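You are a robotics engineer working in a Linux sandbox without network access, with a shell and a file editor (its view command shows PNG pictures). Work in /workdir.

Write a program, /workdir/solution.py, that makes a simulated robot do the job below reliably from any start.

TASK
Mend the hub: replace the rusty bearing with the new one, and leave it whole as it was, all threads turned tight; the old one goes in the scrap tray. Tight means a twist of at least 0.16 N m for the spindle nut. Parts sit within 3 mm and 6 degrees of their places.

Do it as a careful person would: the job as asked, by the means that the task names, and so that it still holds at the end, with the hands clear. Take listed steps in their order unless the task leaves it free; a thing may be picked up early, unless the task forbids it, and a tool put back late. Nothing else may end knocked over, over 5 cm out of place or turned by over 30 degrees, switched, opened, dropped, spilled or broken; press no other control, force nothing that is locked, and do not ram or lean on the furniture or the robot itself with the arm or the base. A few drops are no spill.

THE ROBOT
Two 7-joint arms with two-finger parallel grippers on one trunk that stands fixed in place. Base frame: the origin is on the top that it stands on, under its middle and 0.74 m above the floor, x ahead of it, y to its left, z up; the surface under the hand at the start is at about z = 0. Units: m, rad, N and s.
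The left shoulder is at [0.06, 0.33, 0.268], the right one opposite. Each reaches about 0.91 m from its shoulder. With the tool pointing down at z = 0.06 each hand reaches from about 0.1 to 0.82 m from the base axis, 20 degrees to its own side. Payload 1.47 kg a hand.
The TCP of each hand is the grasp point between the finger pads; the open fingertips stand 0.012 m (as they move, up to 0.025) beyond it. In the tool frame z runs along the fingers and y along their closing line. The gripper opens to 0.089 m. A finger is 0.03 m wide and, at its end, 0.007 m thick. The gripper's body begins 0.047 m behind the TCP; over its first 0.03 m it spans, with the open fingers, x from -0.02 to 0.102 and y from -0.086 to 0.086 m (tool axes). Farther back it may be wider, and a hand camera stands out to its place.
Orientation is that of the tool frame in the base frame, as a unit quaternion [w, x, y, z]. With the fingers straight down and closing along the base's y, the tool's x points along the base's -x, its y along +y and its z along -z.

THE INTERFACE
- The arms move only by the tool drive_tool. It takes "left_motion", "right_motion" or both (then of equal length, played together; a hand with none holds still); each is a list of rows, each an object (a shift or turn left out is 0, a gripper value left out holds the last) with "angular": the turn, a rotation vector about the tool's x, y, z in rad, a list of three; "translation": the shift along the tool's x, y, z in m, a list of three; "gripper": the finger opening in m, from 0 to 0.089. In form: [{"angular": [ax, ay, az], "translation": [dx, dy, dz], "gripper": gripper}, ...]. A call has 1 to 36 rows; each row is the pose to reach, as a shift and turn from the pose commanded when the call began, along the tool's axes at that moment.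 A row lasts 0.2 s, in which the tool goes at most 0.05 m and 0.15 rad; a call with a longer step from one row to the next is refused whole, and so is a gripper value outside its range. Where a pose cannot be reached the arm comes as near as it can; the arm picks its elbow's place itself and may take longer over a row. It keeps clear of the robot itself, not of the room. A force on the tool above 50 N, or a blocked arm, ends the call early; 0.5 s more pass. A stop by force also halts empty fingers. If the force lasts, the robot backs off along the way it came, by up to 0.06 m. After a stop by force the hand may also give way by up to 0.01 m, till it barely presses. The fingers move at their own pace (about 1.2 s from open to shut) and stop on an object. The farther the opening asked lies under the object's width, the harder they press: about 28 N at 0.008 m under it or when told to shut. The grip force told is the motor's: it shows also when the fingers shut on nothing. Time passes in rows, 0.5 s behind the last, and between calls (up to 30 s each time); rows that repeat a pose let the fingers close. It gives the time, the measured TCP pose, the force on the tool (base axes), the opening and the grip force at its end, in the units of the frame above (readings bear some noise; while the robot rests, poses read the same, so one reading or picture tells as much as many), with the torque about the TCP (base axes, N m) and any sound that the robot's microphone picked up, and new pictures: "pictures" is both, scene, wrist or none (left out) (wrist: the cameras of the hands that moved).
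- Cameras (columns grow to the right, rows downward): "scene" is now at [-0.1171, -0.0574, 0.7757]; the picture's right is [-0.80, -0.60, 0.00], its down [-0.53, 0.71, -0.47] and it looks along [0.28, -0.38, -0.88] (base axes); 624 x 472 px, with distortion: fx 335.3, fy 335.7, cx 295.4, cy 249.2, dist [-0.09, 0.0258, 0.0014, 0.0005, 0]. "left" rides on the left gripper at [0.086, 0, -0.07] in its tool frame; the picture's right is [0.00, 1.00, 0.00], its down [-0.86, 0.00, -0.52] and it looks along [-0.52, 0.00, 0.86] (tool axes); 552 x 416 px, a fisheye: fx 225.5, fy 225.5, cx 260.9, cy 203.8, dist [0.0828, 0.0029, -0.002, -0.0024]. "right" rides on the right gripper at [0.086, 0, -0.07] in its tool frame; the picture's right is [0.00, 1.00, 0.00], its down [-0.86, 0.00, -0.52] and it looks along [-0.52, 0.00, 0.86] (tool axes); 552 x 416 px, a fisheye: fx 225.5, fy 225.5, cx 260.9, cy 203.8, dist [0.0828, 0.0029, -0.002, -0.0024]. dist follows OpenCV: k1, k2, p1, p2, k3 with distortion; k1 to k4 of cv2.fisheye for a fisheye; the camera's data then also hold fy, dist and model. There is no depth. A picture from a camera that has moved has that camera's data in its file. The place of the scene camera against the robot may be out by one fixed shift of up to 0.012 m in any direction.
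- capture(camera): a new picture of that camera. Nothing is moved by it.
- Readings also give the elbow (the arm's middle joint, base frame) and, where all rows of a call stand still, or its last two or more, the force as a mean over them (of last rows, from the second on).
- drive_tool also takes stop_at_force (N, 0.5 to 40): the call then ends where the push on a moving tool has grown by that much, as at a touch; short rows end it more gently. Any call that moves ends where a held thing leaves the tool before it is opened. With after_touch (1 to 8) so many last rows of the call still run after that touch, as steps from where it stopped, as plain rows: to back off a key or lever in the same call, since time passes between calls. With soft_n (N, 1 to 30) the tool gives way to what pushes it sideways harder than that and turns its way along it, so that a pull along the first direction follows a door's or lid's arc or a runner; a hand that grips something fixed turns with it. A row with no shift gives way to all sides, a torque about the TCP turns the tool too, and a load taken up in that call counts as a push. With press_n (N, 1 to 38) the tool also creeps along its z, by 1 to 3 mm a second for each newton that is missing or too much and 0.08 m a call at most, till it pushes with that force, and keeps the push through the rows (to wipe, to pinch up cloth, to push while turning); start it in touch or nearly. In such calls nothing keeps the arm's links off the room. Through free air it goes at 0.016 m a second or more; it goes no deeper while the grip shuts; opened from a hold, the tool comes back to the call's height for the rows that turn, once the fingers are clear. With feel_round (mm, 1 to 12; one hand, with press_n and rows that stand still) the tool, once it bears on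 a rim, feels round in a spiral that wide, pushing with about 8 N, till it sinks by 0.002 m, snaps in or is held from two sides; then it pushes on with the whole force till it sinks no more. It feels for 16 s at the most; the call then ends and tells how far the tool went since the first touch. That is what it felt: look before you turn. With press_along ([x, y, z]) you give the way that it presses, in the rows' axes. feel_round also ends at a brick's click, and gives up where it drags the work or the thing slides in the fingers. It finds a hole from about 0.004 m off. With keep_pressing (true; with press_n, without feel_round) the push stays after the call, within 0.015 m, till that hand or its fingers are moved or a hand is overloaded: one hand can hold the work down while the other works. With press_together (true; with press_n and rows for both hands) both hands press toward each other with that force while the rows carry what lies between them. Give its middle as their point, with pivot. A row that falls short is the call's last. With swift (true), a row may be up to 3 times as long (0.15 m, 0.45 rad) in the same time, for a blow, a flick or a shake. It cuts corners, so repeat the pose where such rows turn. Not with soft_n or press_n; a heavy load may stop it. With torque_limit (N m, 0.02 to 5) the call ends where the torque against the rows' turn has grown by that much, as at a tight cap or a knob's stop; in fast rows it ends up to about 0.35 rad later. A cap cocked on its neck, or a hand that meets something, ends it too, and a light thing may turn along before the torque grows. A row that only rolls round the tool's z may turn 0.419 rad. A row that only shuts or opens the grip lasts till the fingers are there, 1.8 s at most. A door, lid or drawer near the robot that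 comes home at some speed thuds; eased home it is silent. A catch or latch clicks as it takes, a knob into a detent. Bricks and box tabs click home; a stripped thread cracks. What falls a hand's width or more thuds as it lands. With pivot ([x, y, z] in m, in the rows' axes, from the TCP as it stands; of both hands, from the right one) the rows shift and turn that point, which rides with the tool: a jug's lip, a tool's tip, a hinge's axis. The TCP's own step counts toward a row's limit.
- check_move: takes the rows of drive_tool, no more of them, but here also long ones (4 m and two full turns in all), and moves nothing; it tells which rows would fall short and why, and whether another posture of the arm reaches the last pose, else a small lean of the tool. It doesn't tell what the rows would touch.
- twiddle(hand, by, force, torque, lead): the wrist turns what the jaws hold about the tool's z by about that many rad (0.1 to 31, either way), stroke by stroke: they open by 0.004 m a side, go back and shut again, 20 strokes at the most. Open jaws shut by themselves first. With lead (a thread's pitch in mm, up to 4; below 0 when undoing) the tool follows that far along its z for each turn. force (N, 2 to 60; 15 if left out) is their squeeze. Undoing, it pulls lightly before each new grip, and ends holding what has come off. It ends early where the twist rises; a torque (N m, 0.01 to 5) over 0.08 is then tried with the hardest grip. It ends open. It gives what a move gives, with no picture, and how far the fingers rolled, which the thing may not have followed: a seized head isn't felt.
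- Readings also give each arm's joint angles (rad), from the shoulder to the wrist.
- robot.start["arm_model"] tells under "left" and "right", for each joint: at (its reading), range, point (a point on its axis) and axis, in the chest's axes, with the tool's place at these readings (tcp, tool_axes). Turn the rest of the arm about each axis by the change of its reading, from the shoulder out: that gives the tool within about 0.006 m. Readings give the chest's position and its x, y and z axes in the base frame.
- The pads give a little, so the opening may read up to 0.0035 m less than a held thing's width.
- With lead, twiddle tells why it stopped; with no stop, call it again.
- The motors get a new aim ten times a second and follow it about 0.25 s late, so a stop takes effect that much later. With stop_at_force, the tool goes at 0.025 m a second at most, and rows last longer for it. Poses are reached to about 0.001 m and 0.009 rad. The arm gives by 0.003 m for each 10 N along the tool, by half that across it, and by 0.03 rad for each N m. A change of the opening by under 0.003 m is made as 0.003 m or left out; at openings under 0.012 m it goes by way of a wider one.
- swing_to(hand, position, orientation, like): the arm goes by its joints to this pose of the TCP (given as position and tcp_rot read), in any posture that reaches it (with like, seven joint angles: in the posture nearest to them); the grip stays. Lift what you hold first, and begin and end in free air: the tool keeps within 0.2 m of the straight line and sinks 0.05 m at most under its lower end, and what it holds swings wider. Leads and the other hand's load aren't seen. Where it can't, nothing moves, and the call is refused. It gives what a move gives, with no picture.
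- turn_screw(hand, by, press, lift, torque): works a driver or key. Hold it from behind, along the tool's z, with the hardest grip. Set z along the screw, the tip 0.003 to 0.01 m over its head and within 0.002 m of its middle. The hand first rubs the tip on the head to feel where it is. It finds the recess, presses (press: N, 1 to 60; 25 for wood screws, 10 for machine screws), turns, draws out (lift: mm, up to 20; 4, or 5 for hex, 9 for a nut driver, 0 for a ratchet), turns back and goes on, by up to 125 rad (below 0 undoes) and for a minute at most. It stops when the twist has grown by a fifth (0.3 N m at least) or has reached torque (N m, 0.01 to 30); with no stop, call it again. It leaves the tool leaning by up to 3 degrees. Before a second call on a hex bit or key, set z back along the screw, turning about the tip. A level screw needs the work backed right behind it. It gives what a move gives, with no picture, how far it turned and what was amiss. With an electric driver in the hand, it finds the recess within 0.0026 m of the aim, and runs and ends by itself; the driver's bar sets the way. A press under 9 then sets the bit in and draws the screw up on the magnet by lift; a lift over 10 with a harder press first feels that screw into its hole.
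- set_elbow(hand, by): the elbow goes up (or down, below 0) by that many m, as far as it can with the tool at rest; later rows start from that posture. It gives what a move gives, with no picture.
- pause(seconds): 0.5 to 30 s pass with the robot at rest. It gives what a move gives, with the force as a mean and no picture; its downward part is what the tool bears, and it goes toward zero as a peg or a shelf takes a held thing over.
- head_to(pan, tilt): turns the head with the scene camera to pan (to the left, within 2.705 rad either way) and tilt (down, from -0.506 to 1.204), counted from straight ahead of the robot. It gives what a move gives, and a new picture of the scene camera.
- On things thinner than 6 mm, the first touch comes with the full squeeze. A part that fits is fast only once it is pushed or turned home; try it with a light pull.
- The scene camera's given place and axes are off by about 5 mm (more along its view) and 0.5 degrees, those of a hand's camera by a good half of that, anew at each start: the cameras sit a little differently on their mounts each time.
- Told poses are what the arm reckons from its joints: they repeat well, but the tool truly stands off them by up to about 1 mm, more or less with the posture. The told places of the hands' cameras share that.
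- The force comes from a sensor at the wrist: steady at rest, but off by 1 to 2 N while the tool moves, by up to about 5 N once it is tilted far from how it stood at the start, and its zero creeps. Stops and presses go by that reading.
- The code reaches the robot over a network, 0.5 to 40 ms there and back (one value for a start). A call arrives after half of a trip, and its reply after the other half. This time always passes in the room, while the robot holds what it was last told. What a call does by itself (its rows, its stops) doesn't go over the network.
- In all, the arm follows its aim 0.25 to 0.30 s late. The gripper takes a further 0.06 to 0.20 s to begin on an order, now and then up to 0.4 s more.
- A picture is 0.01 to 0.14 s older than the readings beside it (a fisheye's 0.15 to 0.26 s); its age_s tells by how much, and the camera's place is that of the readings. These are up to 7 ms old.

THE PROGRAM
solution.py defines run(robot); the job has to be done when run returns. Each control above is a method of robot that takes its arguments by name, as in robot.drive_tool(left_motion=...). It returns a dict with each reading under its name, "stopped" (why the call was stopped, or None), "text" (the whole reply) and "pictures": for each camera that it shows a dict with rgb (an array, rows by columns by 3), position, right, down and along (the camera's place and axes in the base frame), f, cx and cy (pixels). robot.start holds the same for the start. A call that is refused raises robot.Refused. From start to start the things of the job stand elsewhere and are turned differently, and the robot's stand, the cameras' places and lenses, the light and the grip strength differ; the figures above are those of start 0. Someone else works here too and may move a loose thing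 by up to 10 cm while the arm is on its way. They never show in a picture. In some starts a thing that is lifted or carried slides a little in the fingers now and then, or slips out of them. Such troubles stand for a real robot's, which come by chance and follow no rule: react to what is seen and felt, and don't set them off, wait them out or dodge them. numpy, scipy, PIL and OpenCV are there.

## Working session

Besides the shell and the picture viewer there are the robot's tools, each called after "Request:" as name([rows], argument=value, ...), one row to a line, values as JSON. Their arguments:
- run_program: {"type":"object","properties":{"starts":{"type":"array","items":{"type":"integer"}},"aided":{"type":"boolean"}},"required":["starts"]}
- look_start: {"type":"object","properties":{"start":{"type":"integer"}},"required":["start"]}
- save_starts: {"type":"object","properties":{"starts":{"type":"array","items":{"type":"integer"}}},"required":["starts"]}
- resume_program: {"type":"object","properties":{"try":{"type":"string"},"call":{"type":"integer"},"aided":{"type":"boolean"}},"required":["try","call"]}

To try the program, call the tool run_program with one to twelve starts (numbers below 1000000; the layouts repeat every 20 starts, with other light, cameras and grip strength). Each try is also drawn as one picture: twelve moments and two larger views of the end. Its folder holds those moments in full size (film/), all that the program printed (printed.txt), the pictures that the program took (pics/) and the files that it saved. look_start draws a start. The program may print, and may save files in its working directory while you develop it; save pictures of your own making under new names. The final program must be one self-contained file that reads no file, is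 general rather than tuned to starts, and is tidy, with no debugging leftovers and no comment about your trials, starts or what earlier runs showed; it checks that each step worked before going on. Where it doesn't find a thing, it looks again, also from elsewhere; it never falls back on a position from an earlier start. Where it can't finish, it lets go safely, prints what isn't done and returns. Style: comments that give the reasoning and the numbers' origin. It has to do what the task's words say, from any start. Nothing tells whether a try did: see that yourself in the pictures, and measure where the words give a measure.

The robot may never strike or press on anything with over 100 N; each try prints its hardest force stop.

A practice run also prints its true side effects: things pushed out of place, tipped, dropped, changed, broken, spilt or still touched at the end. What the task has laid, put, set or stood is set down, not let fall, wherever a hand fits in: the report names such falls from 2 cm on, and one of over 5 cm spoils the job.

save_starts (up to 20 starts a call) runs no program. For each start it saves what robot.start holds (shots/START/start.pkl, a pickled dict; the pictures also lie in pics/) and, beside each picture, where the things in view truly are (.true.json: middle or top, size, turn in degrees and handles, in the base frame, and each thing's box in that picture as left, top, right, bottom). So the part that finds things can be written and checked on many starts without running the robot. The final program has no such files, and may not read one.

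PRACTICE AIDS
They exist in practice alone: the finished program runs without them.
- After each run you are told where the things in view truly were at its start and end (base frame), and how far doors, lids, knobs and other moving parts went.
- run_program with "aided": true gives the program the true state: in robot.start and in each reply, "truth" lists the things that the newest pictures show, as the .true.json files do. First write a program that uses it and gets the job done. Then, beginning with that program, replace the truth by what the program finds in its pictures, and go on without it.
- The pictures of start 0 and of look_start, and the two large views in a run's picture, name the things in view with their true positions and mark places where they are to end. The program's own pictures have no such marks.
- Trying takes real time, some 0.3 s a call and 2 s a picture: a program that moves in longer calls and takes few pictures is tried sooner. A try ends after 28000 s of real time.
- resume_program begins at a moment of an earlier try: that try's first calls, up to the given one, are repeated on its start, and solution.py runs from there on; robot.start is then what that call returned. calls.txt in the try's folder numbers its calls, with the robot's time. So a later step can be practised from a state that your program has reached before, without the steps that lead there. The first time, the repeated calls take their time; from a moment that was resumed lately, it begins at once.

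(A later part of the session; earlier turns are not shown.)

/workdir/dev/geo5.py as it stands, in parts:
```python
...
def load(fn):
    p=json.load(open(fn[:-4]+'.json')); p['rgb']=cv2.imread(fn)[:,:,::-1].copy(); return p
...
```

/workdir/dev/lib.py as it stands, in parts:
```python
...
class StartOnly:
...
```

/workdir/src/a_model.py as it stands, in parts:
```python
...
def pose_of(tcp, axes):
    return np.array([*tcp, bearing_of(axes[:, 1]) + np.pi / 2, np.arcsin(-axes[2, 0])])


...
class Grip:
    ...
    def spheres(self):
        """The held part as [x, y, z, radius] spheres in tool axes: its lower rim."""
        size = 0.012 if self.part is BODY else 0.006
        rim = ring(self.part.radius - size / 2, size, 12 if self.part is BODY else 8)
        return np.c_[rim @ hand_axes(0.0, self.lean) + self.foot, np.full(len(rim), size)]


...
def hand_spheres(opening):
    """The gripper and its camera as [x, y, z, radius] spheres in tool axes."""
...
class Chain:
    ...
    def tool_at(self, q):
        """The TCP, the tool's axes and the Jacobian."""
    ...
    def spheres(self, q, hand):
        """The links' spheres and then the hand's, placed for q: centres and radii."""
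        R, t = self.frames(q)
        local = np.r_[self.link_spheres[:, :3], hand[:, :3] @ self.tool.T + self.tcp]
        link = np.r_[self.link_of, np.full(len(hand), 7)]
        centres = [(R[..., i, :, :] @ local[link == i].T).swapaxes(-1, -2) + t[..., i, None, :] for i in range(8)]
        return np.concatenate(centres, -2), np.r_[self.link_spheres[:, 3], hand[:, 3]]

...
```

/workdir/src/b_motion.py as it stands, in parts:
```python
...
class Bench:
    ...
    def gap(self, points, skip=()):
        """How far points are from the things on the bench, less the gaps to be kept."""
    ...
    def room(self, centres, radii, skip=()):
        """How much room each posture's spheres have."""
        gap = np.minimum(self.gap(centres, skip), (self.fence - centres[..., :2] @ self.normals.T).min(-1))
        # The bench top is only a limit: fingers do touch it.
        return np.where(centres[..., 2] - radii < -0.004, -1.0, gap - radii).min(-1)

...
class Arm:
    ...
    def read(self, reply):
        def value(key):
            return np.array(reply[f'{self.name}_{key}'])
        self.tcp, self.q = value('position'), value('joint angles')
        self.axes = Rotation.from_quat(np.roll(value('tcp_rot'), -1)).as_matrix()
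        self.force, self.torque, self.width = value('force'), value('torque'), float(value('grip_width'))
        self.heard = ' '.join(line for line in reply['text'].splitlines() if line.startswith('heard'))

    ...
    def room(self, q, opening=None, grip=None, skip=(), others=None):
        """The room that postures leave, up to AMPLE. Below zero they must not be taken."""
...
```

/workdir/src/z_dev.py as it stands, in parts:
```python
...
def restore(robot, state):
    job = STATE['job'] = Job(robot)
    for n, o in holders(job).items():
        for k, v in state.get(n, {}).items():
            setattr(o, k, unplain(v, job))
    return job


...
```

Request:
run_program(starts=[100,101,102,103,104,105,106,107,108,109,110,111], aided=true)

```text
start 100: the program ran to its end; ended at 1024 s after 603 calls; force stops 0; side effects: none; picture: runs/032_start100/film.png
truly, at the start (base frame, m): new bearing middle [0.094, -0.178, 0.01], turned -148.0 degrees; alloy hub body middle [0.222, -0.155, 0.053], turned -90.0 degrees; grease cap middle [0.222, -0.155, 0.102], turned -90.0 degrees; scrap tray top [0.258, -0.426, 0.004], turned -82.0 degrees; scrap tray middle [0.258, -0.426, 0.015], turned -82.0 degrees; trailer hub leaflet middle [0.538, -0.085, 0.133], turned -88.0 degrees
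truly, at the end (base frame, m): alloy hub body middle [0.223, -0.155, 0.053], turned -91.0 degrees; small outer bearing middle [0.222, -0.155, 0.084], turned -93.0 degrees; thick spindle washer middle [0.223, -0.156, 0.098], turned 74.0 degrees; blue nut retainer middle [0.222, -0.155, 0.111], turned -121.0 degrees; grease cap middle [0.223, -0.155, 0.102], turned 19.0 degrees; rusty bearing middle [0.26, -0.426, 0.014], turned 10.0 degrees; scrap tray top [0.258, -0.426, 0.004], turned -82.0 degrees
hub left [1.3, 0.3]
  33 grip grease cap by [0.0, 0.0, 0.0] 0 left ([-2.0, 0.2, 25.2], 1)
  177 grip outer bearing by [-3.0, -0.0, 2.4] -10 left ([-0.5, -0.2, 2.7], 10)
Trying again: the spacer slipped from the fingers.
  280 grip new bearing by [0.8, -0.0, 0.1] 6 left ([-0.1, -0.0, -1.0], 1)
  411 spot washer 0.76  ([2.0, 0.1], 0)
The hub is mended.
calls 603 clock 1024.3 cpu 54 step refit grease cap

start 101: the program ran to its end; ended at 440 s after 269 calls; force stops 0; side effects: none; picture: runs/032_start101/film.png
truly, at the start (base frame, m): new bearing middle [0.232, 0.187, 0.01], turned -1.0 degrees; alloy hub body middle [0.122, 0.195, 0.053], turned -90.0 degrees; grease cap middle [0.122, 0.195, 0.102], turned -90.0 degrees; scrap tray top [0.221, -0.112, 0.004], turned -56.0 degrees; trailer hub leaflet middle [0.463, 0.246, 0.133], turned -78.0 degrees; scrap tray middle [0.221, -0.112, 0.015], turned -56.0 degrees
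truly, at the end (base frame, m): new bearing middle [0.232, 0.187, 0.01], turned -1.0 degrees; copper spacer sleeve middle [0.122, 0.195, 0.059], turned -93.0 degrees; alloy hub body middle [0.122, 0.195, 0.053], turned -92.0 degrees; small outer bearing middle [0.318, 0.073, 0.011], turned -45.0 degrees; thick spindle washer middle [0.319, -0.008, 0.003], turned -90.0 degrees; spindle nut middle [0.254, 0.056, 0.007], turned -30.0 degrees; blue nut retainer middle [0.012, 0.168, 0.007], turned 120.0 degrees; grease cap middle [0.159, 0.008, 0.028], turned -94.0 degrees; scrap tray top [0.221, -0.112, 0.004], turned -56.0 degrees
hub right [-0.1, 1.2]
  35 grip grease cap by [0.0, 0.0, 0.0] 0 left ([0.6, 0.4, 29.1], 0)
Trying again: the right arm finds no clear way.
Trying again: the right arm finds no clear way.
Trying again: the right arm finds no clear way.
Trying again: the right arm finds no clear way.
Trying again: the right arm finds no clear way.
Trying again: the right arm finds no clear way.
Giving up: the right arm finds no clear way. Not done: take off the hub body; take off the spacer; put the rusty bearing in the tray; fit the new bearing; fit the spacer; fit the hub body; fit the outer bearing; fit the washer; fit the spindle nut; fit the nut retainer; fit the grease cap.
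While withdrawing: the right arm finds no clear way.
calls 269 clock 439.9 cpu 20 step strip hub body

start 102: the program ran to its end; ended at 933 s after 529 calls; force stops 0; side effects: none; picture: runs/032_start102/film.png
truly, at the start (base frame, m): new bearing middle [0.204, -0.287, 0.01], turned 15.0 degrees; alloy hub body middle [0.222, -0.155, 0.053], turned -90.0 degrees; grease cap middle [0.222, -0.155, 0.102], turned -90.0 degrees; scrap tray top [0.288, -0.447, 0.004], turned -69.0 degrees; scrap tray middle [0.288, -0.447, 0.015], turned -69.0 degrees; trailer hub leaflet middle [0.528, -0.085, 0.133], turned -83.0 degrees
truly, at the end (base frame, m): alloy hub body middle [0.222, -0.155, 0.053], turned 180.0 degrees; small outer bearing middle [0.222, -0.155, 0.084], turned -102.0 degrees; thick spindle washer middle [0.222, -0.156, 0.098], turned -92.0 degrees; blue nut retainer middle [0.222, -0.155, 0.111], turned -150.0 degrees; grease cap middle [0.222, -0.155, 0.102], turned 16.0 degrees; rusty bearing middle [0.288, -0.446, 0.014], turned 39.0 degrees; scrap tray top [0.288, -0.447, 0.004], turned -69.0 degrees
hub left [0.4, 1.4]
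  148 grip washer by [0.0, 0.0, 0.0] 0 left ([1.9, 0.6, 0.4], 0)
  178 grip outer bearing by [-2.0, -0.0, 3.2] -6 left ([1.2, 1.0, 1.9], 9)
  200 grip hub body by [0.0, 0.0, 0.0] 0 left ([-0.8, 0.9, 1.6], 1)
  242 grip rusty bearing by [0.0, 0.0, 0.0] 0 left ([2.3, 0.6, 0.5], 1)
  255 spot new bearing 0.44  ([-1.0, 2.1], 0)
  309 grip hub body by [0.0, 0.0, 0.0] 0 left ([2.3, 0.4, 0.5], 0)
  371 spot washer 0.82  ([0.5, 2.2], 0)
  469 spot nut retainer 0.75  ([0.7, 2.1], 0)
The hub is mended.
calls 529 clock 933.1 cpu 22 step refit grease cap

start 103: the program ran to its end; ended at 936 s after 539 calls; force stops 0; side effects: none; picture: runs/032_start103/film.png
truly, at the start (base frame, m): new bearing middle [0.325, -0.21, 0.01], turned 98.0 degrees; alloy hub body middle [0.196, -0.165, 0.053], turned -45.0 degrees; grease cap middle [0.196, -0.165, 0.102], turned -45.0 degrees; scrap tray top [0.332, -0.435, 0.004], turned -77.0 degrees; trailer hub leaflet middle [0.473, -0.015, 0.133], turned -39.0 degrees; scrap tray middle [0.332, -0.435, 0.015], turned -77.0 degrees
truly, at the end (base frame, m): alloy hub body middle [0.197, -0.165, 0.053], turned -45.0 degrees; small outer bearing middle [0.196, -0.165, 0.084], turned -43.0 degrees; thick spindle washer middle [0.196, -0.165, 0.098], turned -45.0 degrees; blue nut retainer middle [0.196, -0.165, 0.111], turned 90.0 degrees; grease cap middle [0.197, -0.165, 0.102], turned -45.0 degrees; rusty bearing middle [0.335, -0.434, 0.014], turned 91.0 degrees; scrap tray top [0.332, -0.435, 0.004], turned -77.0 degrees
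hub left [0.3, -0.3]
  178 grip outer bearing by [0.0, 0.0, 0.0] 0 left ([-0.9, -0.9, 1.3], 4)
Trying again: the rusty bearing slipped from the fingers.
  335 grip hub body by [0.2, -0.0, -1.9] 0 left ([-1.2, -0.5, 0.7], 1)
The hub is mended.
calls 539 clock 936.3 cpu 23 step refit grease cap

start 104: the program ran to its end; ended at 1091 s after 678 calls; force stops 0; side effects: none; picture: runs/032_start104/film.png
truly, at the start (base frame, m): new bearing middle [0.133, 0.016, 0.01], turned -144.0 degrees; alloy hub body middle [0.172, 0.195, 0.053], turned -90.0 degrees; grease cap middle [0.172, 0.195, 0.102], turned -90.0 degrees; scrap tray top [0.137, -0.122, 0.004], turned -103.0 degrees; trailer hub leaflet middle [0.48, 0.238, 0.133], turned -73.0 degrees
truly, at the end (base frame, m): new bearing middle [0.172, 0.195, 0.034], turned -129.0 degrees; alloy hub body middle [0.172, 0.194, 0.053], turned -92.0 degrees; grease cap middle [0.172, 0.194, 0.102], turned -87.0 degrees; rusty bearing middle [0.138, -0.118, 0.014], turned -54.0 degrees; scrap tray top [0.137, -0.122, 0.004], turned -103.0 degrees
hub right [0.5, 0.6]
  234 grip outer bearing by [-0.8, -0.0, 3.4] 0 left ([0.6, 0.2, -0.5], 2)
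Trying again: the spacer slipped from the fingers.
  276 spot spacer 0.74  ([0.4, 0.2], 180)
  279 spot spacer 0.66  ([0.8, 0.6], 180)
Trying again: the rusty bearing slipped from the fingers.
  309 rise rusty bearing 7.0 (10.0, 10)
  312 rise rusty bearing 11.0 (10.0, 10)
  315 rise rusty bearing 8.0 (10.0, 10)
  318 rise rusty bearing 11.0 (10.0, 10)
  329 grip rusty bearing by [-2.3, -0.0, -3.4] 0 left ([-0.9, -1.2, 2.5], 10)
  342 spot new bearing 0.45  ([-0.1, 1.7], 0)
  366 spot spacer 0.66  ([0.3, 0.3], 180)
Trying again: the jaws closed to 0.0255 m, which is not the spacer.
  375 spot spacer 0.63  ([-0.1, 0.6], 180)
  378 spot spacer 0.69  ([-0.0, 0.8], 180)
  387 grip spacer by [-0.3, -0.0, 1.9] 0 left ([-0.3, 0.3, 0.4], 180)
  405 grip hub body by [0.6, -0.0, 7.0] 0 left ([-0.5, 0.5, 0.3], 0)
Trying again: the hub body slipped from the fingers.
  504 grip spindle nut by [0.0, -0.0, 3.6] 0 left ([-0.3, 0.2, -0.1], 0)
The hub is mended.
calls 678 clock 1091.0 cpu 31 step refit grease cap

start 105: the program ran to its end; ended at 1016 s after 588 calls; force stops 0; side effects: none; picture: runs/032_start105/film.png
truly, at the start (base frame, m): new bearing middle [0.154, -0.032, 0.01], turned -159.0 degrees; alloy hub body middle [0.172, 0.095, 0.053], turned -90.0 degrees; grease cap middle [0.172, 0.095, 0.102], turned -90.0 degrees; scrap tray top [0.285, -0.183, 0.004], turned -100.0 degrees; trailer hub leaflet middle [0.485, 0.153, 0.133], turned -78.0 degrees; scrap tray middle [0.285, -0.183, 0.015], turned -100.0 degrees
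truly, at the end (base frame, m): new bearing middle [0.173, 0.095, 0.034], turned -131.0 degrees; alloy hub body middle [0.172, 0.095, 0.054], turned 179.0 degrees; grease cap middle [0.171, 0.096, 0.103], turned 178.0 degrees; scrap tray top [0.285, -0.183, 0.004], turned -100.0 degrees
hub right [1.0, 0.7]
Trying again: the outer bearing slipped from the fingers.
  173 rise outer bearing 3.0 (5.0, 3)
  177 rise outer bearing 2.5 (5.0, 3)
  200 grip outer bearing by [-1.9, 0.0, -4.3] -6 left ([0.8, -0.7, -0.6], 5)
  262 grip rusty bearing by [2.1, 0.0, 2.3] 0 left ([-1.5, -0.2, 0.3], 2)
The hub is mended.
calls 588 clock 1015.5 cpu 22 step refit grease cap

start 106: the program ran to its end; ended at 1178 s after 659 calls; force stops 0; side effects: none; picture: runs/032_start106/film.png
truly, at the start (base frame, m): new bearing middle [0.222, -0.303, 0.01], turned 20.0 degrees; alloy hub body middle [0.196, -0.165, 0.053], turned -45.0 degrees; grease cap middle [0.196, -0.165, 0.102], turned -45.0 degrees; scrap tray top [0.351, -0.441, 0.004], turned -74.0 degrees; scrap tray middle [0.351, -0.441, 0.015], turned -74.0 degrees; trailer hub leaflet middle [0.414, -0.031, 0.133], turned -28.0 degrees
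truly, at the end (base frame, m): alloy hub body middle [0.195, -0.165, 0.053], turned -44.0 degrees; small outer bearing middle [0.196, -0.165, 0.084], turned -111.0 degrees; thick spindle washer middle [0.197, -0.164, 0.098], turned -43.0 degrees; blue nut retainer middle [0.196, -0.165, 0.111], turned -47.0 degrees; grease cap middle [0.195, -0.165, 0.102], turned -44.0 degrees; rusty bearing middle [0.353, -0.441, 0.014], turned 75.0 degrees; scrap tray top [0.351, -0.441, 0.004], turned -74.0 degrees
hub left [1.3, 0.9]
Trying again: the outer bearing slipped from the fingers.
  179 rise outer bearing 1.5 (3.0, 3)
  182 rise outer bearing 1.5 (3.0, 3)
  265 grip rusty bearing by [0.0, 0.0, 0.0] 0 left ([-1.2, 0.2, 2.1], 2)
  279 spot rusty bearing 0.57  ([2.1, 0.2], 0)
  352 spot hub body 0.59  ([1.7, 1.0], 0)
  355 spot hub body 0.6  ([1.9, 0.8], 0)
Trying again: the hub body slipped from the fingers.
  574 spot nut retainer 0.79  ([1.7, 1.3], 0)
  583 grip nut retainer by [0.0, 0.0, 0.0] 0 left ([-2.0, 0.6, -0.4], 0)
  617 grip grease cap by [0.0, 0.0, 0.0] 0 left ([-1.5, 0.4, -1.4], 0)
The hub is mended.
calls 659 clock 1177.6 cpu 71 step refit grease cap

start 107: the program ran to its end; ended at 1413 s after 1065 calls; force stops 0; side effects: none; picture: runs/032_start107/film.png
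truly, at the start (base frame, m): new bearing middle [0.537, 0.22, 0.01], turned 134.0 degrees; alloy hub body middle [0.545, 0.078, 0.053], turned 180.0 degrees; grease cap middle [0.545, 0.078, 0.102], turned 180.0 degrees; scrap tray top [0.265, 0.137, 0.004], turned -146.0 degrees; scrap tray middle [0.265, 0.137, 0.015], turned -146.0 degrees; trailer hub leaflet middle [0.669, -0.194, 0.133], turned -160.0 degrees
truly, at the end (base frame, m): alloy hub body middle [0.545, 0.078, 0.053], turned 90.0 degrees; small outer bearing middle [0.545, 0.078, 0.084], turned -163.0 degrees; thick spindle washer middle [0.546, 0.077, 0.098], turned 152.0 degrees; spindle nut middle [0.422, 0.147, 0.007], turned 106.0 degrees; blue nut retainer middle [0.677, 0.049, 0.007], turned 180.0 degrees; grease cap middle [0.517, -0.062, 0.028], turned 122.0 degrees; rusty bearing middle [0.264, 0.138, 0.014], turned 65.0 degrees; scrap tray top [0.265, 0.137, 0.004], turned -146.0 degrees
.0, 0.0, 0.0] 0 left ([-0.9, 0.2, 2.7], 0)
  822 grip spindle nut by [0.0, 0.0, 0.0] 0 left ([-0.7, -0.2, 3.2], 1)
  831 grip spindle nut by [0.0, 0.0, 0.0] 0 left ([-0.9, 0.5, 2.7], 0)
  837 grip spindle nut by [0.0, 0.0, 0.0] 0 left ([-0.8, -0.0, 2.8], 0)
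  843 grip spindle nut by [0.0, 0.0, 0.0] 0 left ([-1.0, 0.1, 3.4], 0)
  849 grip spindle nut by [0.0, 0.0, 0.0] 0 left ([-0.7, 0.5, 3.1], 0)
  855 grip spindle nut by [0.0, 0.0, 0.0] 0 left ([-1.1, 0.1, 2.8], 1)
Trying again: the spindle nut does not go onto the spindle.
  879 grip spindle nut by [-0.0, 0.0, -2.5] 0 left ([-0.8, -0.1, 2.5], 0)
  885 grip spindle nut by [0.0, 0.0, 0.0] 0 left ([-0.7, -0.2, 2.3], 0)
  891 grip spindle nut by [0.0, 0.0, 0.0] 0 left ([-1.1, -0.1, 2.4], 0)
  898 grip spindle nut by [0.0, 0.0, 0.0] 0 left ([-1.0, -0.3, 2.2], 0)
  904 grip spindle nut by [0.0, 0.0, 0.0] 0 left ([-1.0, 0.7, 2.5], 0)
  910 grip spindle nut by [0.0, 0.0, 0.0] 0 left ([-0.3, 0.0, 2.7], 0)
  916 grip spindle nut by [0.0, 0.0, 0.0] 0 left ([-0.9, 0.7, 2.3], 0)
  925 grip spindle nut by [0.0, 0.0, 0.0] 0 left ([-1.0, 0.5, 2.6], 1)
  931 grip spindle nut by [0.0, 0.0, 0.0] 0 left ([-0.8, 0.2, 2.2], 0)
  937 grip spindle nut by [0.0, 0.0, 0.0] 0 left ([-1.3, 0.5, 3.0], 0)
  943 grip spindle nut by [0.0, 0.0, 0.0] 0 left ([-1.5, 0.6, 3.0], 1)
  949 grip spindle nut by [0.0, 0.0, 0.0] 0 left ([-1.2, 0.6, 2.9], 0)
Trying again: the spindle nut does not go onto the spindle.
  973 grip spindle nut by [0.0, 0.0, -2.2] 0 left ([-1.4, -0.4, 2.6], 1)
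  979 grip spindle nut by [0.0, 0.0, 0.0] 0 left ([-1.9, -0.2, 2.3], 0)
  985 grip spindle nut by [0.0, 0.0, 0.0] 0 left ([-1.9, 0.3, 2.2], 0)
  994 grip spindle nut by [0.0, 0.0, 0.0] 0 left ([-1.6, -0.3, 2.9], 0)
  1000 grip spindle nut by [0.0, 0.0, 0.0] 0 left ([-1.2, -0.2, 2.9], 0)
  1006 grip spindle nut by [0.0, 0.0, 0.0] 0 left ([-0.9, 0.2, 2.4], 0)
  1012 grip spindle nut by [0.0, 0.0, 0.0] 0 left ([-1.0, -0.1, 2.9], 1)
  1020 grip spindle nut by [0.0, 0.0, 0.0] 0 left ([-1.3, 0.1, 2.5], 1)
  1026 grip spindle nut by [0.0, 0.0, 0.0] 0 left ([-2.1, 0.4, 2.5], 0)
  1032 grip spindle nut by [0.0, 0.0, 0.0] 0 left ([-0.8, -0.1, 3.0], 0)
  1038 grip spindle nut by [0.0, 0.0, 0.0] 0 left ([-2.0, 0.3, 2.1], 0)
  1044 grip spindle nut by [0.0, 0.0, 0.0] 0 left ([-1.6, 0.1, 3.1], 0)
Giving up: the spindle nut does not go onto the spindle. Not done: fit the spindle nut; fit the nut retainer; fit the grease cap.
calls 1065 clock 1412.7 cpu 36 step refit spindle nut

start 108: the program ran to its end; ended at 374 s after 222 calls; force stops 0; side effects: none; picture: runs/032_start108/film.png
truly, at the start (base frame, m): new bearing middle [0.352, -0.263, 0.01], turned -163.0 degrees; alloy hub body middle [0.196, -0.165, 0.053], turned -45.0 degrees; grease cap middle [0.196, -0.165, 0.102], turned -45.0 degrees; scrap tray top [0.275, -0.37, 0.004], turned -31.0 degrees; trailer hub leaflet middle [0.355, 0.039, 0.133], turned -37.0 degrees; scrap tray middle [0.275, -0.37, 0.015], turned -31.0 degrees
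truly, at the end (base frame, m): new bearing middle [0.352, -0.263, 0.01], turned -163.0 degrees; copper spacer sleeve middle [0.196, -0.165, 0.059], turned -45.0 degrees; alloy hub body middle [0.196, -0.165, 0.053], turned -45.0 degrees; small outer bearing middle [0.196, -0.165, 0.084], turned -45.0 degrees; thick spindle washer middle [0.288, -0.081, 0.003], turned 65.0 degrees; spindle nut middle [0.088, -0.111, 0.007], turned -150.0 degrees; blue nut retainer middle [0.504, -0.209, 0.007], turned -45.0 degrees; grease cap middle [0.136, -0.017, 0.028], turned -65.0 degrees; scrap tray top [0.275, -0.37, 0.004], turned -31.0 degrees
hub left [0.2, -0.5]
Trying again: the grease cap slipped from the fingers.
Trying again: the washer slipped from the fingers.
  189 rise washer None (-95.5, 0)
  192 rise washer None (-95.5, 0)
  195 rise washer None (-95.5, 0)
Trying again: the washer lies where no hand has room.
Trying again: the washer lies where no hand has room.
Trying again: the washer lies where no hand has room.
Trying again: the washer lies where no hand has room.
Trying again: the washer lies where no hand has room.
Giving up: the washer lies where no hand has room. Not done: take off the washer; take off the outer bearing; take off the hub body; take off the spacer; put the rusty bearing in the tray; fit the new bearing; fit the spacer; fit the hub body; fit the outer bearing; fit the washer; fit the spindle nut; fit the nut retainer; fit the grease cap.
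calls 222 clock 373.9 cpu 20 step strip washer

start 109: the program ran to its end; ended at 1082 s after 604 calls; force stops 1, the hardest at 62 N; side effects: none; picture: runs/032_start109/film.png
truly, at the start (base frame, m): new bearing middle [0.222, -0.376, 0.01], turned -161.0 degrees; alloy hub body middle [0.267, -0.236, 0.053], turned -45.0 degrees; grease cap middle [0.267, -0.236, 0.102], turned -45.0 degrees; scrap tray top [0.451, -0.431, 0.004], turned -28.0 degrees; trailer hub leaflet middle [0.532, -0.125, 0.133], turned -34.0 degrees; scrap tray middle [0.451, -0.431, 0.015], turned -28.0 degrees
truly, at the end (base frame, m): alloy hub body middle [0.267, -0.235, 0.053], turned -45.0 degrees; small outer bearing middle [0.267, -0.236, 0.084], turned -27.0 degrees; thick spindle washer middle [0.267, -0.236, 0.098], turned -24.0 degrees; blue nut retainer middle [0.267, -0.236, 0.111], turned -44.0 degrees; grease cap middle [0.267, -0.235, 0.102], turned -43.0 degrees; rusty bearing middle [0.455, -0.431, 0.014], turned -71.0 degrees; scrap tray top [0.451, -0.431, 0.004], turned -28.0 degrees
hub left [0.7, 0.9]
  177 grip outer bearing by [-2.2, -0.0, 1.2] -7 left ([0.4, 0.1, 1.0], 8)
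Trying again: the left arm was stopped (left hand): the force on the tool passed its limit at 62 N (the readings are from after the stop); the commanded pose is now the measured one.
  255 spot rusty bearing 0.56  ([-0.9, -3.7], 0)
Trying again: the jaws closed to 0.0412 m, which is not the rusty bearing.
  337 grip spacer by [-0.0, -0.0, -2.3] 0 left ([-1.7, -0.1, 2.1], 0)
Trying again: the washer slipped from the fingers.
  577 spot grease cap 0.46  ([1.5, 1.3], 0)
The hub is mended.
calls 604 clock 1082.1 cpu 33 step refit grease cap

start 110: the program ran to its end; ended at 989 s after 577 calls; force stops 0; side effects: none; picture: runs/032_start110/film.png
truly, at the start (base frame, m): new bearing middle [0.35, -0.258, 0.01], turned 46.0 degrees; alloy hub body middle [0.196, -0.165, 0.053], turned -45.0 degrees; grease cap middle [0.196, -0.165, 0.102], turned -45.0 degrees; scrap tray top [0.275, -0.419, 0.004], turned -13.0 degrees; trailer hub leaflet middle [0.461, -0.072, 0.133], turned -44.0 degrees; scrap tray middle [0.275, -0.419, 0.015], turned -13.0 degrees
truly, at the end (base frame, m): alloy hub body middle [0.196, -0.165, 0.053], turned -44.0 degrees; small outer bearing middle [0.195, -0.165, 0.084], turned 77.0 degrees; thick spindle washer middle [0.196, -0.166, 0.098], turned -60.0 degrees; blue nut retainer middle [0.196, -0.165, 0.111], turned -76.0 degrees; grease cap middle [0.195, -0.165, 0.102], turned -41.0 degrees; rusty bearing middle [0.281, -0.405, 0.014], turned 76.0 degrees; scrap tray top [0.275, -0.419, 0.004], turned -13.0 degrees
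hub left [-0.9, -0.9]
  36 grip grease cap by [0.0, 0.0, 0.0] 0 left ([-1.9, -0.7, 0.4], 0)
  176 grip outer bearing by [0.0, 0.0, 0.0] 0 left ([-1.9, -1.1, 3.4], 3)
  250 spot rusty bearing 0.64  ([-1.0, -1.9], 0)
  253 spot new bearing 0.44  ([-0.7, -2.4], 0)
  262 grip new bearing by [0.0, 0.0, 0.0] 0 left ([2.4, -1.1, 0.2], 0)
Trying again: the hub body is not home.
  418 spot spindle nut 0.45  ([-0.2, -1.2], 0)
The hub is mended.
calls 577 clock 989.3 cpu 30 step refit grease cap

start 111: the program ran to its end; ended at 1162 s after 730 calls; force stops 0; side effects: none; picture: runs/032_start111/film.png
truly, at the start (base frame, m): new bearing middle [0.218, 0.117, 0.01], turned 59.0 degrees; alloy hub body middle [0.222, 0.245, 0.053], turned -90.0 degrees; grease cap middle [0.222, 0.245, 0.102], turned -90.0 degrees; scrap tray top [0.162, -0.056, 0.004], turned -94.0 degrees; trailer hub leaflet middle [0.57, 0.35, 0.133], turned -75.0 degrees; scrap tray middle [0.162, -0.056, 0.015], turned -94.0 degrees
truly, at the end (base frame, m): alloy hub body middle [0.222, 0.246, 0.055], turned -180.0 degrees; small outer bearing middle [0.222, 0.245, 0.084], turned -59.0 degrees; thick spindle washer middle [0.222, 0.246, 0.098], turned -92.0 degrees; spindle nut middle [0.222, 0.245, 0.107], turned 104.0 degrees; blue nut retainer middle [0.222, 0.245, 0.111], turned -91.0 degrees; grease cap middle [0.223, 0.245, 0.104], turned -89.0 degrees; rusty bearing middle [0.162, -0.056, 0.014], turned -108.0 degrees; scrap tray top [0.162, -0.056, 0.004], turned -94.0 degrees
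hub right [-1.3, 1.0]
  179 grip spindle nut by [0.0, 0.0, 0.0] 0 left ([2.1, 0.4, 0.3], 0)
  232 grip outer bearing by [-1.1, -0.0, 0.4] -3 left ([0.8, -0.3, 0.3], 5)
  309 spot new bearing 0.56  ([-1.5, 1.6], 0)
  312 spot new bearing 0.56  ([-1.7, 1.4], 0)
  321 grip new bearing by [0.0, 0.0, 0.0] 0 left ([1.9, -0.4, -1.0], 0)
  331 spot spacer 0.71  ([-1.9, 1.3], 0)
  405 spot outer bearing 0.42  ([-0.5, 2.6], 0)
  408 spot outer bearing 0.43  ([-0.5, 2.9], 0)
  430 spot outer bearing 0.6  ([-1.4, 1.5], 0)
  493 spot spindle nut 0.47  ([-1.4, 1.9], 0)
  665 spot grease cap 0.47  ([-1.5, 1.6], 0)
The hub is mended.
calls 730 clock 1161.7 cpu 34 step refit grease cap
```

```bash
cd /workdir; python3 dev/log.py 032_start107; head -c 900 runs/032_start107/printed.txt; echo; python3 dev/log.py 032_start107 395 425 "" 60
```

```text
1:prepare, 17:strip grease cap, 41:strip nut retainer, 62:strip spindle nut, 138:strip washer, 156:strip outer bearing, 187:strip hub body, 205:strip spacer, 223:scrap, 255:refit new bearing, 283:refit spacer, 318:refit hub body, 351:refit outer bearing, 379:refit washer, 397:refit spindle nut
hub left [-1.0, 0.5]
  179 grip outer bearing by [0.0, 0.0, 0.0] 0 left ([0.8, 0.2, 1.8], 5)
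  197 grip hub body by [0.0, 0.0, 0.0] 0 left ([2.5, 0.5, 1.1], 1)
  257 spot new bearing 0.47  ([-2.7, 0.5], 0)
  266 grip new bearing by [0.0, 0.0, 0.0] 0 left ([2.0, -0.0, 0.4], 0)
Trying again: the jaws closed to 0.0256 m, which is not the spacer.
  407 grip spindle nut by [-0.0, 0.0, -2.2] 0 left ([-0.9, 0.4, 2.4], 0)
  413 grip spindle nut by [0.0, 0.0, 0.0] 0 left ([-1.7, 0.0, 2.5], 0)
  419 grip spindle nut by [0.0, 0.0, 0.0] 0 left ([-1.4, 0.2, 2.2], 0)
  427 grip spindle nut by [0.0, 0.0, 0.0] 0 left ([-0.6, 0.2, 2.3], 0)
  433 grip spindle nut by [0.0, 0.0, 0.0] 0 left ([-0.9, 0.7, 2.3], 0)
  439 grip spindle nut by [0.0, 0.0, 0.0] 0 left ([-1.1, 0.6, 2.4], 0)
  445 grip spindle nut by [0.0, 0.0, 0.0] 0 left ([-0.5, -0.2, 2.8], 0)
  454 grip spindle nut by [0.0, 0.0, 0.0] 0 left ([-0.7
395 check_top>wrapped>rise_of r [421.7 -329.6 576.2] h0 l-0 F [-0.2 0.0 0.6] Tz 0.00 w88.7   
396 check_top>wrapped>rise_of capture
397 fetch>pick>travel l [419.5 130.6 110.6] h195 l0 F [0.0 0.1 0.1] Tz 0.01 w49.1   
398 fetch>pick r [421.7 -329.7 576.2] h0 l-0 F [-0.1 0.3 0.3] Tz 0.00 w88.7   
399 fetch>pick capture
400 fetch>pick l [417.9 131.3 45.3] h195 l-0 F [0.5 0.1 -0.3] Tz 0.01 w49.1   
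401 fetch>pick>touch l [418.0 131.1 33.2] h195 l-0 F [-0.2 -0.4 -0.4] Tz 0.00 w49.1   
402 fetch>pick l [418.1 131.1 28.4] h195 l-0 F [0.2 -0.2 -0.5] Tz 0.01 w49.1   
403 fetch>pick>close l [418.0 131.1 28.4] h195 l-0 F [0.1 0.0 -0.3] Tz 0.01 w32.0   
404 fetch>pick l [418.0 131.3 48.7] h195 l-0 F [0.2 0.3 -0.8] Tz 0.01 w32.0   
405 put_on>over_spindle>travel l [544.4 78.6 160.2] h-30 l-0 F [0.1 0.2 -0.8] Tz 0.01 w32.0   
406 put_on>wrapped>check_grip r [421.7 -329.7 576.2] h0 l-0 F [-0.1 0.0 0.2] Tz 0.00 w88.7   
407 put_on>wrapped>check_grip capture
408 put_on l [544.4 78.9 145.8] h30 l0 F [0.3 -0.3 -0.6] Tz 0.01 w32.0   
409 put_on>slide_on>touch l [545.4 78.8 139.0] h30 l0 F [1.2 0.1 0.5] Tz 0.02 w32.0 STOP  
410 put_on>ease l [544.6 78.8 139.5] h30 l-0 F [2.1 0.2 0.4] Tz 0.01 w32.0   
411 put_on>draw_off>touch l [542.4 78.3 146.2] h30 l-0 F [0.0 0.0 -1.1] Tz 0.02 w32.0   
412 put_on>wrapped>check_grip r [421.7 -329.7 576.2] h0 l-0 F [-0.2 -0.1 0.4] Tz 0.00 w88.7   
413 put_on>wrapped>check_grip capture
414 put_on l [542.6 78.0 146.3] h30 l-0 F [0.2 0.0 -1.0] Tz 0.01 w32.0   
415 put_on>slide_on>touch l [542.7 78.9 140.4] h30 l-0 F [0.0 0.4 0.2] Tz 0.01 w32.0 STOP  
416 put_on>ease l [543.1 78.9 140.5] h30 l0 F [0.6 0.1 -0.1] Tz 0.02 w32.0   
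417 put_on>draw_off>touch l [544.3 78.0 145.6] h30 l0 F [0.5 -0.1 -0.9] Tz 0.01 w32.0   
418 put_on>wrapped>check_grip r [421.7 -329.7 576.2] h0 l-0 F [-0.1 0.1 0.3] Tz 0.00 w88.7   
419 put_on>wrapped>check_grip capture
420 put_on l [545.6 78.1 145.7] h30 l0 F [0.5 0.0 -0.6] Tz 0.01 w32.0   
421 put_on>slide_on>touch l [546.3 79.1 136.7] h30 l-0 F [0.4 0.7 -0.6] Tz 0.03 w32.0 STOP  
422 put_on>ease l [546.3 79.1 136.7] h30 l0 F [-0.1 2.3 -0.2] Tz -0.01 w32.0   
423 put_on>draw_off>touch l [546.3 79.1 136.7] h30 l-0 F [0.8 1.3 -0.8] Tz 0.01 w32.0 STOP  
424 put_on>draw_off>strain l [545.1 77.7 139.9] h30 l0 F [0.7 0.1 -0.7] Tz 0.00 w32.0   
425 put_on>draw_off>touch l [544.8 77.8 146.3] h30 l0 F [0.5 -0.1 -0.9] Tz 0.01 w32.0   
```

```bash
cd /workdir; python3 dev/log.py 032_start109; python3 dev/log.py 032_start109 232 275 "" 60 | cut -c1-190
```

```text
1:prepare, 19:strip grease cap, 42:strip nut retainer, 64:strip spindle nut, 139:strip washer, 157:strip outer bearing, 185:strip hub body, 203:strip spacer, 221:scrap, 303:refit new bearing, 327:refit spacer, 356:refit hub body, 386:refit outer bearing, 429:refit washer, 464:refit spindle nut, 544:refit nut retainer, 575:refit grease cap
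232 scrap>take_off>draw_off>strain l [267.0 -228.7 54.4] h90 l36 F [-6.0 7.6 -2.6] Tz 0.04 w52.8   
233 scrap>take_off>draw_off>touch l [267.9 -226.9 140.9] h90 l36 F [-1.6 0.0 -1.8] Tz 0.14 w52.8   
234 scrap>take_off>wrapped>check_grip r [191.1 -667.6 576.4] h-69 l0 F [-0.3 -0.1 -0.2] Tz 0.02 w88.7   
235 scrap>take_off>wrapped>check_grip capture
236 scrap>fetch>park>travel>swing l [268.0 -226.8 191.0] h90 l36 F [-1.5 -0.2 -1.5] Tz 0.13 w52.8   
237 scrap>fetch>park>travel>swing l [235.1 -100.1 85.7] h-67 l32 F [2.3 1.5 0.7] Tz 0.27 w52.8 stopped (left hand): the force on the tool passed its limit at 62 N (t stopped (left hand): the
238 recover>back_off l [234.7 -100.5 109.7] h-67 l32 F [1.5 -0.3 -0.2] Tz 0.11 w52.8   
239 scrap>fetch>park>travel l [235.1 -43.7 66.6] h225 l36 F [1.1 -1.7 -0.5] Tz 0.18 w52.8   
240 scrap>fetch>park r [191.0 -667.6 576.5] h-69 l0 F [-0.2 0.2 0.1] Tz 0.01 w88.7   
241 scrap>fetch>park capture
242 scrap>fetch>park>set_down l [235.1 -44.2 41.6] h225 l36 F [1.2 -1.8 -0.9] Tz 0.19 w52.8   
243 scrap>fetch>park>set_down>touch l [235.3 -44.7 26.9] h225 l36 F [1.1 -1.7 0.8] Tz 0.18 w52.8 STOP  
244 scrap>fetch>park>set_down>release l [235.3 -44.7 26.9] h225 l36 F [1.0 -1.8 0.7] Tz 0.19 w68.4   
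245 scrap>fetch>park>set_down l [234.1 -43.6 66.0] h225 l35 F [1.0 -1.8 0.6] Tz 0.19 w68.4   
246 scrap>fetch>pick>use>rest>swing l [234.6 -117.6 219.8] h-69 l-0 F [-0.2 -0.6 0.2] Tz 0.01 w68.4   
247 scrap>fetch>pick>use>rest>swing l [405.5 8.7 413.9] h-43 l-0 F [-0.2 -0.7 0.5] Tz 0.00 w68.4   
248 scrap>fetch>pick>use>rest>swing l [406.0 222.9 576.6] h-17 l-0 F [0.0 -1.1 0.1] Tz 0.01 w68.4   
249 scrap>fetch>pick>travel>swing r [430.8 -539.1 417.7] h-61 l12 F [-0.5 0.0 -0.2] Tz -0.01 w88.7   
250 scrap>fetch>pick>travel>swing r [444.9 -222.4 319.2] h-51 l12 F [-0.2 0.0 -0.3] Tz 0.02 w88.7   
251 scrap>fetch>pick>travel>swing r [240.2 -39.7 217.6] h-45 l-0 F [-0.3 0.4 0.2] Tz 0.01 w88.7   
252 scrap>fetch>pick>travel>swing r [240.0 -39.8 107.1] h-60 l-0 F [-0.3 0.4 0.0] Tz 0.02 w88.7   
253 scrap>fetch>pick>travel r [240.0 -39.7 107.2] h-60 l-0 F [-0.5 0.2 -0.1] Tz 0.02 w66.9   
254 scrap>fetch>pick r [240.0 -39.7 107.2] h-60 l-0 F [-0.3 0.1 -0.1] Tz 0.02 w66.9   
255 scrap>fetch>pick capture
256 scrap>fetch>pick>study>travel r [239.2 -44.6 109.7] h26 l-0 F [-0.2 0.3 0.1] Tz 0.02 w88.7   
257 scrap>fetch>pick>study r [239.1 -44.5 110.0] h26 l-0 F [-0.2 0.2 -0.1] Tz 0.01 w88.7   
258 scrap>fetch>pick>study capture
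259 crap>fetch>pick>study>travel>swing r [242.8 -44.3 109.8] h120 l-0 F [-0.1 0.1 -0.1] Tz 0.02 w88.7   
260 crap>fetch>pick>study>travel>swing r [244.7 -43.7 109.8] h214 l0 F [0.1 0.0 -0.2] Tz 0.02 w88.7   
261 scrap>fetch>pick>study>travel r [244.6 -43.7 109.8] h214 l0 F [-0.1 -0.1 0.2] Tz 0.02 w88.7   
262 scrap>fetch>pick>study r [244.6 -43.7 109.8] h214 l0 F [0.0 0.1 -0.1] Tz 0.02 w88.7   
263 scrap>fetch>pick>study capture
264 crap>fetch>pick>study>travel>swing r [243.5 -41.9 134.8] h77 l-0 F [-0.4 0.1 -0.4] Tz 0.01 w88.7   
265 crap>fetch>pick>study>travel>swing r [240.8 -41.2 160.1] h-60 l-0 F [-0.1 0.2 0.1] Tz 0.01 w88.7   
266 crap>fetch>pick>study>travel>swing r [241.2 -40.7 109.9] h-60 l-0 F [-0.2 -0.1 -0.1] Tz 0.02 w88.7   
267 scrap>fetch>pick>study>travel r [241.1 -40.6 110.1] h-60 l-0 F [-0.3 0.0 0.0] Tz 0.02 w88.7   
268 scrap>fetch>pick>study r [241.1 -40.6 110.1] h-60 l-0 F [-0.1 0.0 0.1] Tz 0.01 w88.7   
269 scrap>fetch>pick>study capture
270 scrap>fetch>pick>travel r [240.9 -40.7 107.6] h-60 l-0 F [-0.2 0.2 0.4] Tz 0.01 w66.9   
271 scrap>fetch>pick r [241.0 -40.6 107.8] h-60 l-0 F [-0.3 0.2 0.3] Tz 0.02 w66.9   
272 scrap>fetch>pick capture
273 scrap>fetch>pick r [240.7 -40.5 48.2] h-60 l0 F [-0.5 0.1 0.0] Tz 0.02 w66.9   
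274 scrap>fetch>pick>touch r [241.5 -40.5 28.0] h-60 l0 F [-0.2 -0.2 0.2] Tz 0.02 w66.9   
275 scrap>fetch>pick>touch r [241.3 -40.4 19.7] h-60 l0 F [-0.2 0.1 0.4] Tz 0.02 w66.9 STOP  
```

```bash
cd /workdir; python3 dev/log.py 032_start107 425 560 "slide_on" 0 | cut -c1-110 | sed 's/put_on>slide_on>//' | head -40; for s in 100 102 103 104 105 106 109 110 111; do echo -n "$s: "; python3 - <<E
import pickle,numpy as np
L=pickle.load(open('runs/032_start$s/log.pkl','rb'))['log']
for e in L:
    if e['step']=='refit spindle nut' and 'slide_on' in e['where']:
        h='left' if 'left_motion' in e['kw'] else 'right'; r=e['reply']; print(round(r[h+'_position'][2]*1000,1),np.round(r[h+'_force'],1),end='; ')
print()
E
done
```

```text
429 touch l [544.2 79.6 140.2] h30 l0 F [1.2 0.3 -0.1] Tz 0.01 w32.0 STOP  
435 touch l [543.2 77.8 140.5] h30 l-0 F [0.2 0.1 0.4] Tz 0.01 w32.0 STOP  
441 touch l [544.5 77.9 139.7] h30 l-0 F [1.4 1.2 0.0] Tz 0.01 w32.0 STOP  
447 touch l [546.3 79.1 136.8] h30 l0 F [1.9 -0.8 -2.2] Tz 0.01 w32.0 STOP  
456 touch l [543.9 81.1 140.6] h30 l-0 F [0.4 0.4 0.3] Tz 0.01 w32.0 STOP  
462 touch l [542.1 80.1 140.5] h30 l0 F [-0.1 -0.1 0.4] Tz 0.01 w32.0 STOP  
468 touch l [542.9 77.4 140.6] h30 l-0 F [0.0 0.4 0.0] Tz 0.01 w32.0 STOP  
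474 touch l [543.6 76.2 140.6] h30 l0 F [0.0 0.3 0.1] Tz 0.01 w32.0 STOP  
480 touch l [546.0 78.9 136.7] h30 l-0 F [1.5 2.4 -4.6] Tz 0.01 w32.0 STOP  
504 touch l [545.5 79.0 136.7] h30 l-0 F [3.1 -0.7 -1.4] Tz 0.01 w32.0 STOP  
510 touch l [542.5 77.5 139.8] h30 l0 F [-0.4 0.4 0.1] Tz 0.01 w32.0 STOP  
516 touch l [545.2 78.7 137.4] h30 l0 F [1.6 0.0 -0.3] Tz 0.02 w32.0 STOP  
522 touch l [543.8 79.4 138.9] h30 l-0 F [1.3 -0.4 -0.2] Tz 0.01 w32.0 STOP  
528 touch l [541.7 78.3 139.8] h30 l0 F [-0.3 0.0 0.1] Tz 0.02 w32.0 STOP  
534 touch l [544.6 77.8 138.2] h30 l0 F [0.7 0.4 -0.2] Tz 0.01 w32.0 STOP  
540 touch l [545.6 78.6 136.0] h30 l0 F [0.7 0.1 0.0] Tz 0.02 w32.0 STOP  
547 touch l [543.3 80.8 139.9] h30 l0 F [-0.3 0.3 0.0] Tz 0.01 w32.0 STOP  
553 touch l [541.9 79.2 140.0] h30 l-0 F [-0.1 0.4 0.1] Tz 0.00 w32.0 STOP  
559 touch l [541.3 77.3 139.9] h30 l-0 F [-0.3 0.7 0.1] Tz 0.01 w32.0 STOP  
100: 136.8 [-0.1  0.   0.5]; 
102: 136.4 [-1.3 -0.2  0.5]; 
103: 136.8 [ 0.4 -0.5  0.3]; 
104: 139.4 [ 0.  -1.4  0.3]; 
105: 136.2 [-0.2  0.9  1.5]; 
106: 136.2 [ 0.1 -1.3  1.5]; 
109: 136.3 [-0.4 -1.4  0.8]; 
110: 136.0 [ 0.1  1.4 -2.8]; 
111: 136.7 [-0.3  1.3 -3.7]; 
```

```bash
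cd /workdir; cat > dev/st.py <<'E'
"""restore the job's state before a call of a run"""
exec(open('/workdir/dev/lib.py').read())
STUB=False
exec(compile(open('/workdir/src/z_dev.py').read(),'dev','exec'),globals())
np.set_printoptions(suppress=True,linewidth=200,precision=3)
def state_at(run,call):
    D=pickle.load(open(glob.glob(f'/workdir/runs/*{run}')[-1]+'/log.pkl','rb'))
    return restore(StartOnly(D['start']),D['log'][call-1]['state']),D['log']
E
cat > /tmp/t.py <<'E'
exec(open('/workdir/dev/st.py').read())
j,L=state_at('032_start109',237); a=j.arms[0]; e=L[236]
q0=a.q; q1=np.array(e['kw']['like']); qs=np.array(e['reply']['left_joint angles'])
print(q0,q1,qs,(qs-q0)/(q1-q0),sep='\n'); print(e['reply']['text'][-400:])
print({p.name:v for p,v in j.bench.loose.items()},j.bench.hub,j.bench.leaflet)
for t in np.linspace(0,1,11):
    q=q0+t*(q1-q0); r=a.room(q,grip=a.grip); print(round(t,1),pose_of(*a.chain.tool_at(q)[:2]),np.array(a.terms)*1000)
r=a.room(qs,grip=a.grip); print(np.array(a.terms)*1000)
c,r=a.chain.spheres(qs,hand_spheres(a.width)); g=j.bench.gap(c)-r; i=np.argsort(g)[:4]; print(i,len(r),g[i],c[i],r[i])
E
python3 /tmp/t.py
```

```text
[1.014 0.182 0.204 2.155 0.681 0.276 2.164]
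[ 1.621  0.177 -0.233  2.411 -0.845  0.817 -0.815]
[ 1.236  0.616 -0.066  1.595  0.031  1.499 -0.014]
[  0.365 -84.575   0.618  -2.187   0.426   2.26    0.731]
372, 0.951, 0.003, 2.19, 0.003]
right_elbow: [0.0789, -0.379, 0.561]
chest position: [-0.0001, -0.0002, 0.268]
chest axes: [[1.0, -0.0003, 0.0], [0.0003, 1.0, 0.0], [0.0, 0.0, 1.0]]
head pan, tilt: [1.501, 1.152]
stops so far: 1, the hardest at 62 N
stopped (left hand): the force on the tool passed its limit at 62 N (the readings are from after the stop); the commanded pose is now the measured one
{'new bearing': array([ 0.224, -0.372]), 'grease cap': array([ 0.417, -0.265]), 'nut retainer': array([0.274, 0.057]), 'spindle nut': array([ 0.144, -0.2  ]), 'washer': array([0.319, 0.137]), 'outer bearing': array([ 0.352, -0.183]), 'hub body': array([ 0.048, -0.169]), 'spacer': array([0.128, 0.025])} [ 0.268 -0.235] [ 0.478 -0.206  0.977]
0.0 [ 0.268 -0.227  0.191  1.571  0.625] [ 50.911 173.99   66.243  41.42 ]
0.1 [ 0.245 -0.217  0.171  1.156  0.478] [ 33.498 164.94   66.274  46.707]
0.2 [ 0.225 -0.202  0.15   0.692  0.274] [ 18.657 156.08   64.756  45.171]
0.3 [ 0.21  -0.183  0.129  0.205  0.073] [ 22.522 142.585  63.068  43.634]
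0.4 [ 0.2   -0.162  0.111 -0.262 -0.075] [ 50.712 136.712  53.438  42.098]
0.5 [ 0.194 -0.139  0.095 -0.699 -0.136] [ 48.313 129.206  57.449  40.562]
0.6 [ 0.194 -0.115  0.081 -1.129 -0.091] [ 33.016 104.122  61.755  39.026]
0.7 [ 0.198 -0.092  0.072  4.706  0.046] [37.88  66.922 58.374 37.489]
0.8 [ 0.207 -0.072  0.066  4.241  0.241] [35.541 48.957 60.193 35.953]
0.9 [ 0.219 -0.054  0.065  3.797  0.451] [13.579 56.231 64.246 34.417]
1.0 [ 0.233 -0.041  0.067  3.403  0.62 ] [33.826 34.44  69.129 32.881]
[ -9.595 127.05   66.426  62.7  ]
[62 63 56 55] 64 [-0.01   0.018  0.036  0.039] [[ 0.28  -0.207  0.104]
 [ 0.277 -0.201  0.145]
 [ 0.291 -0.099  0.118]
 [ 0.27  -0.093  0.096]] [0.02  0.016 0.018 0.015]
```

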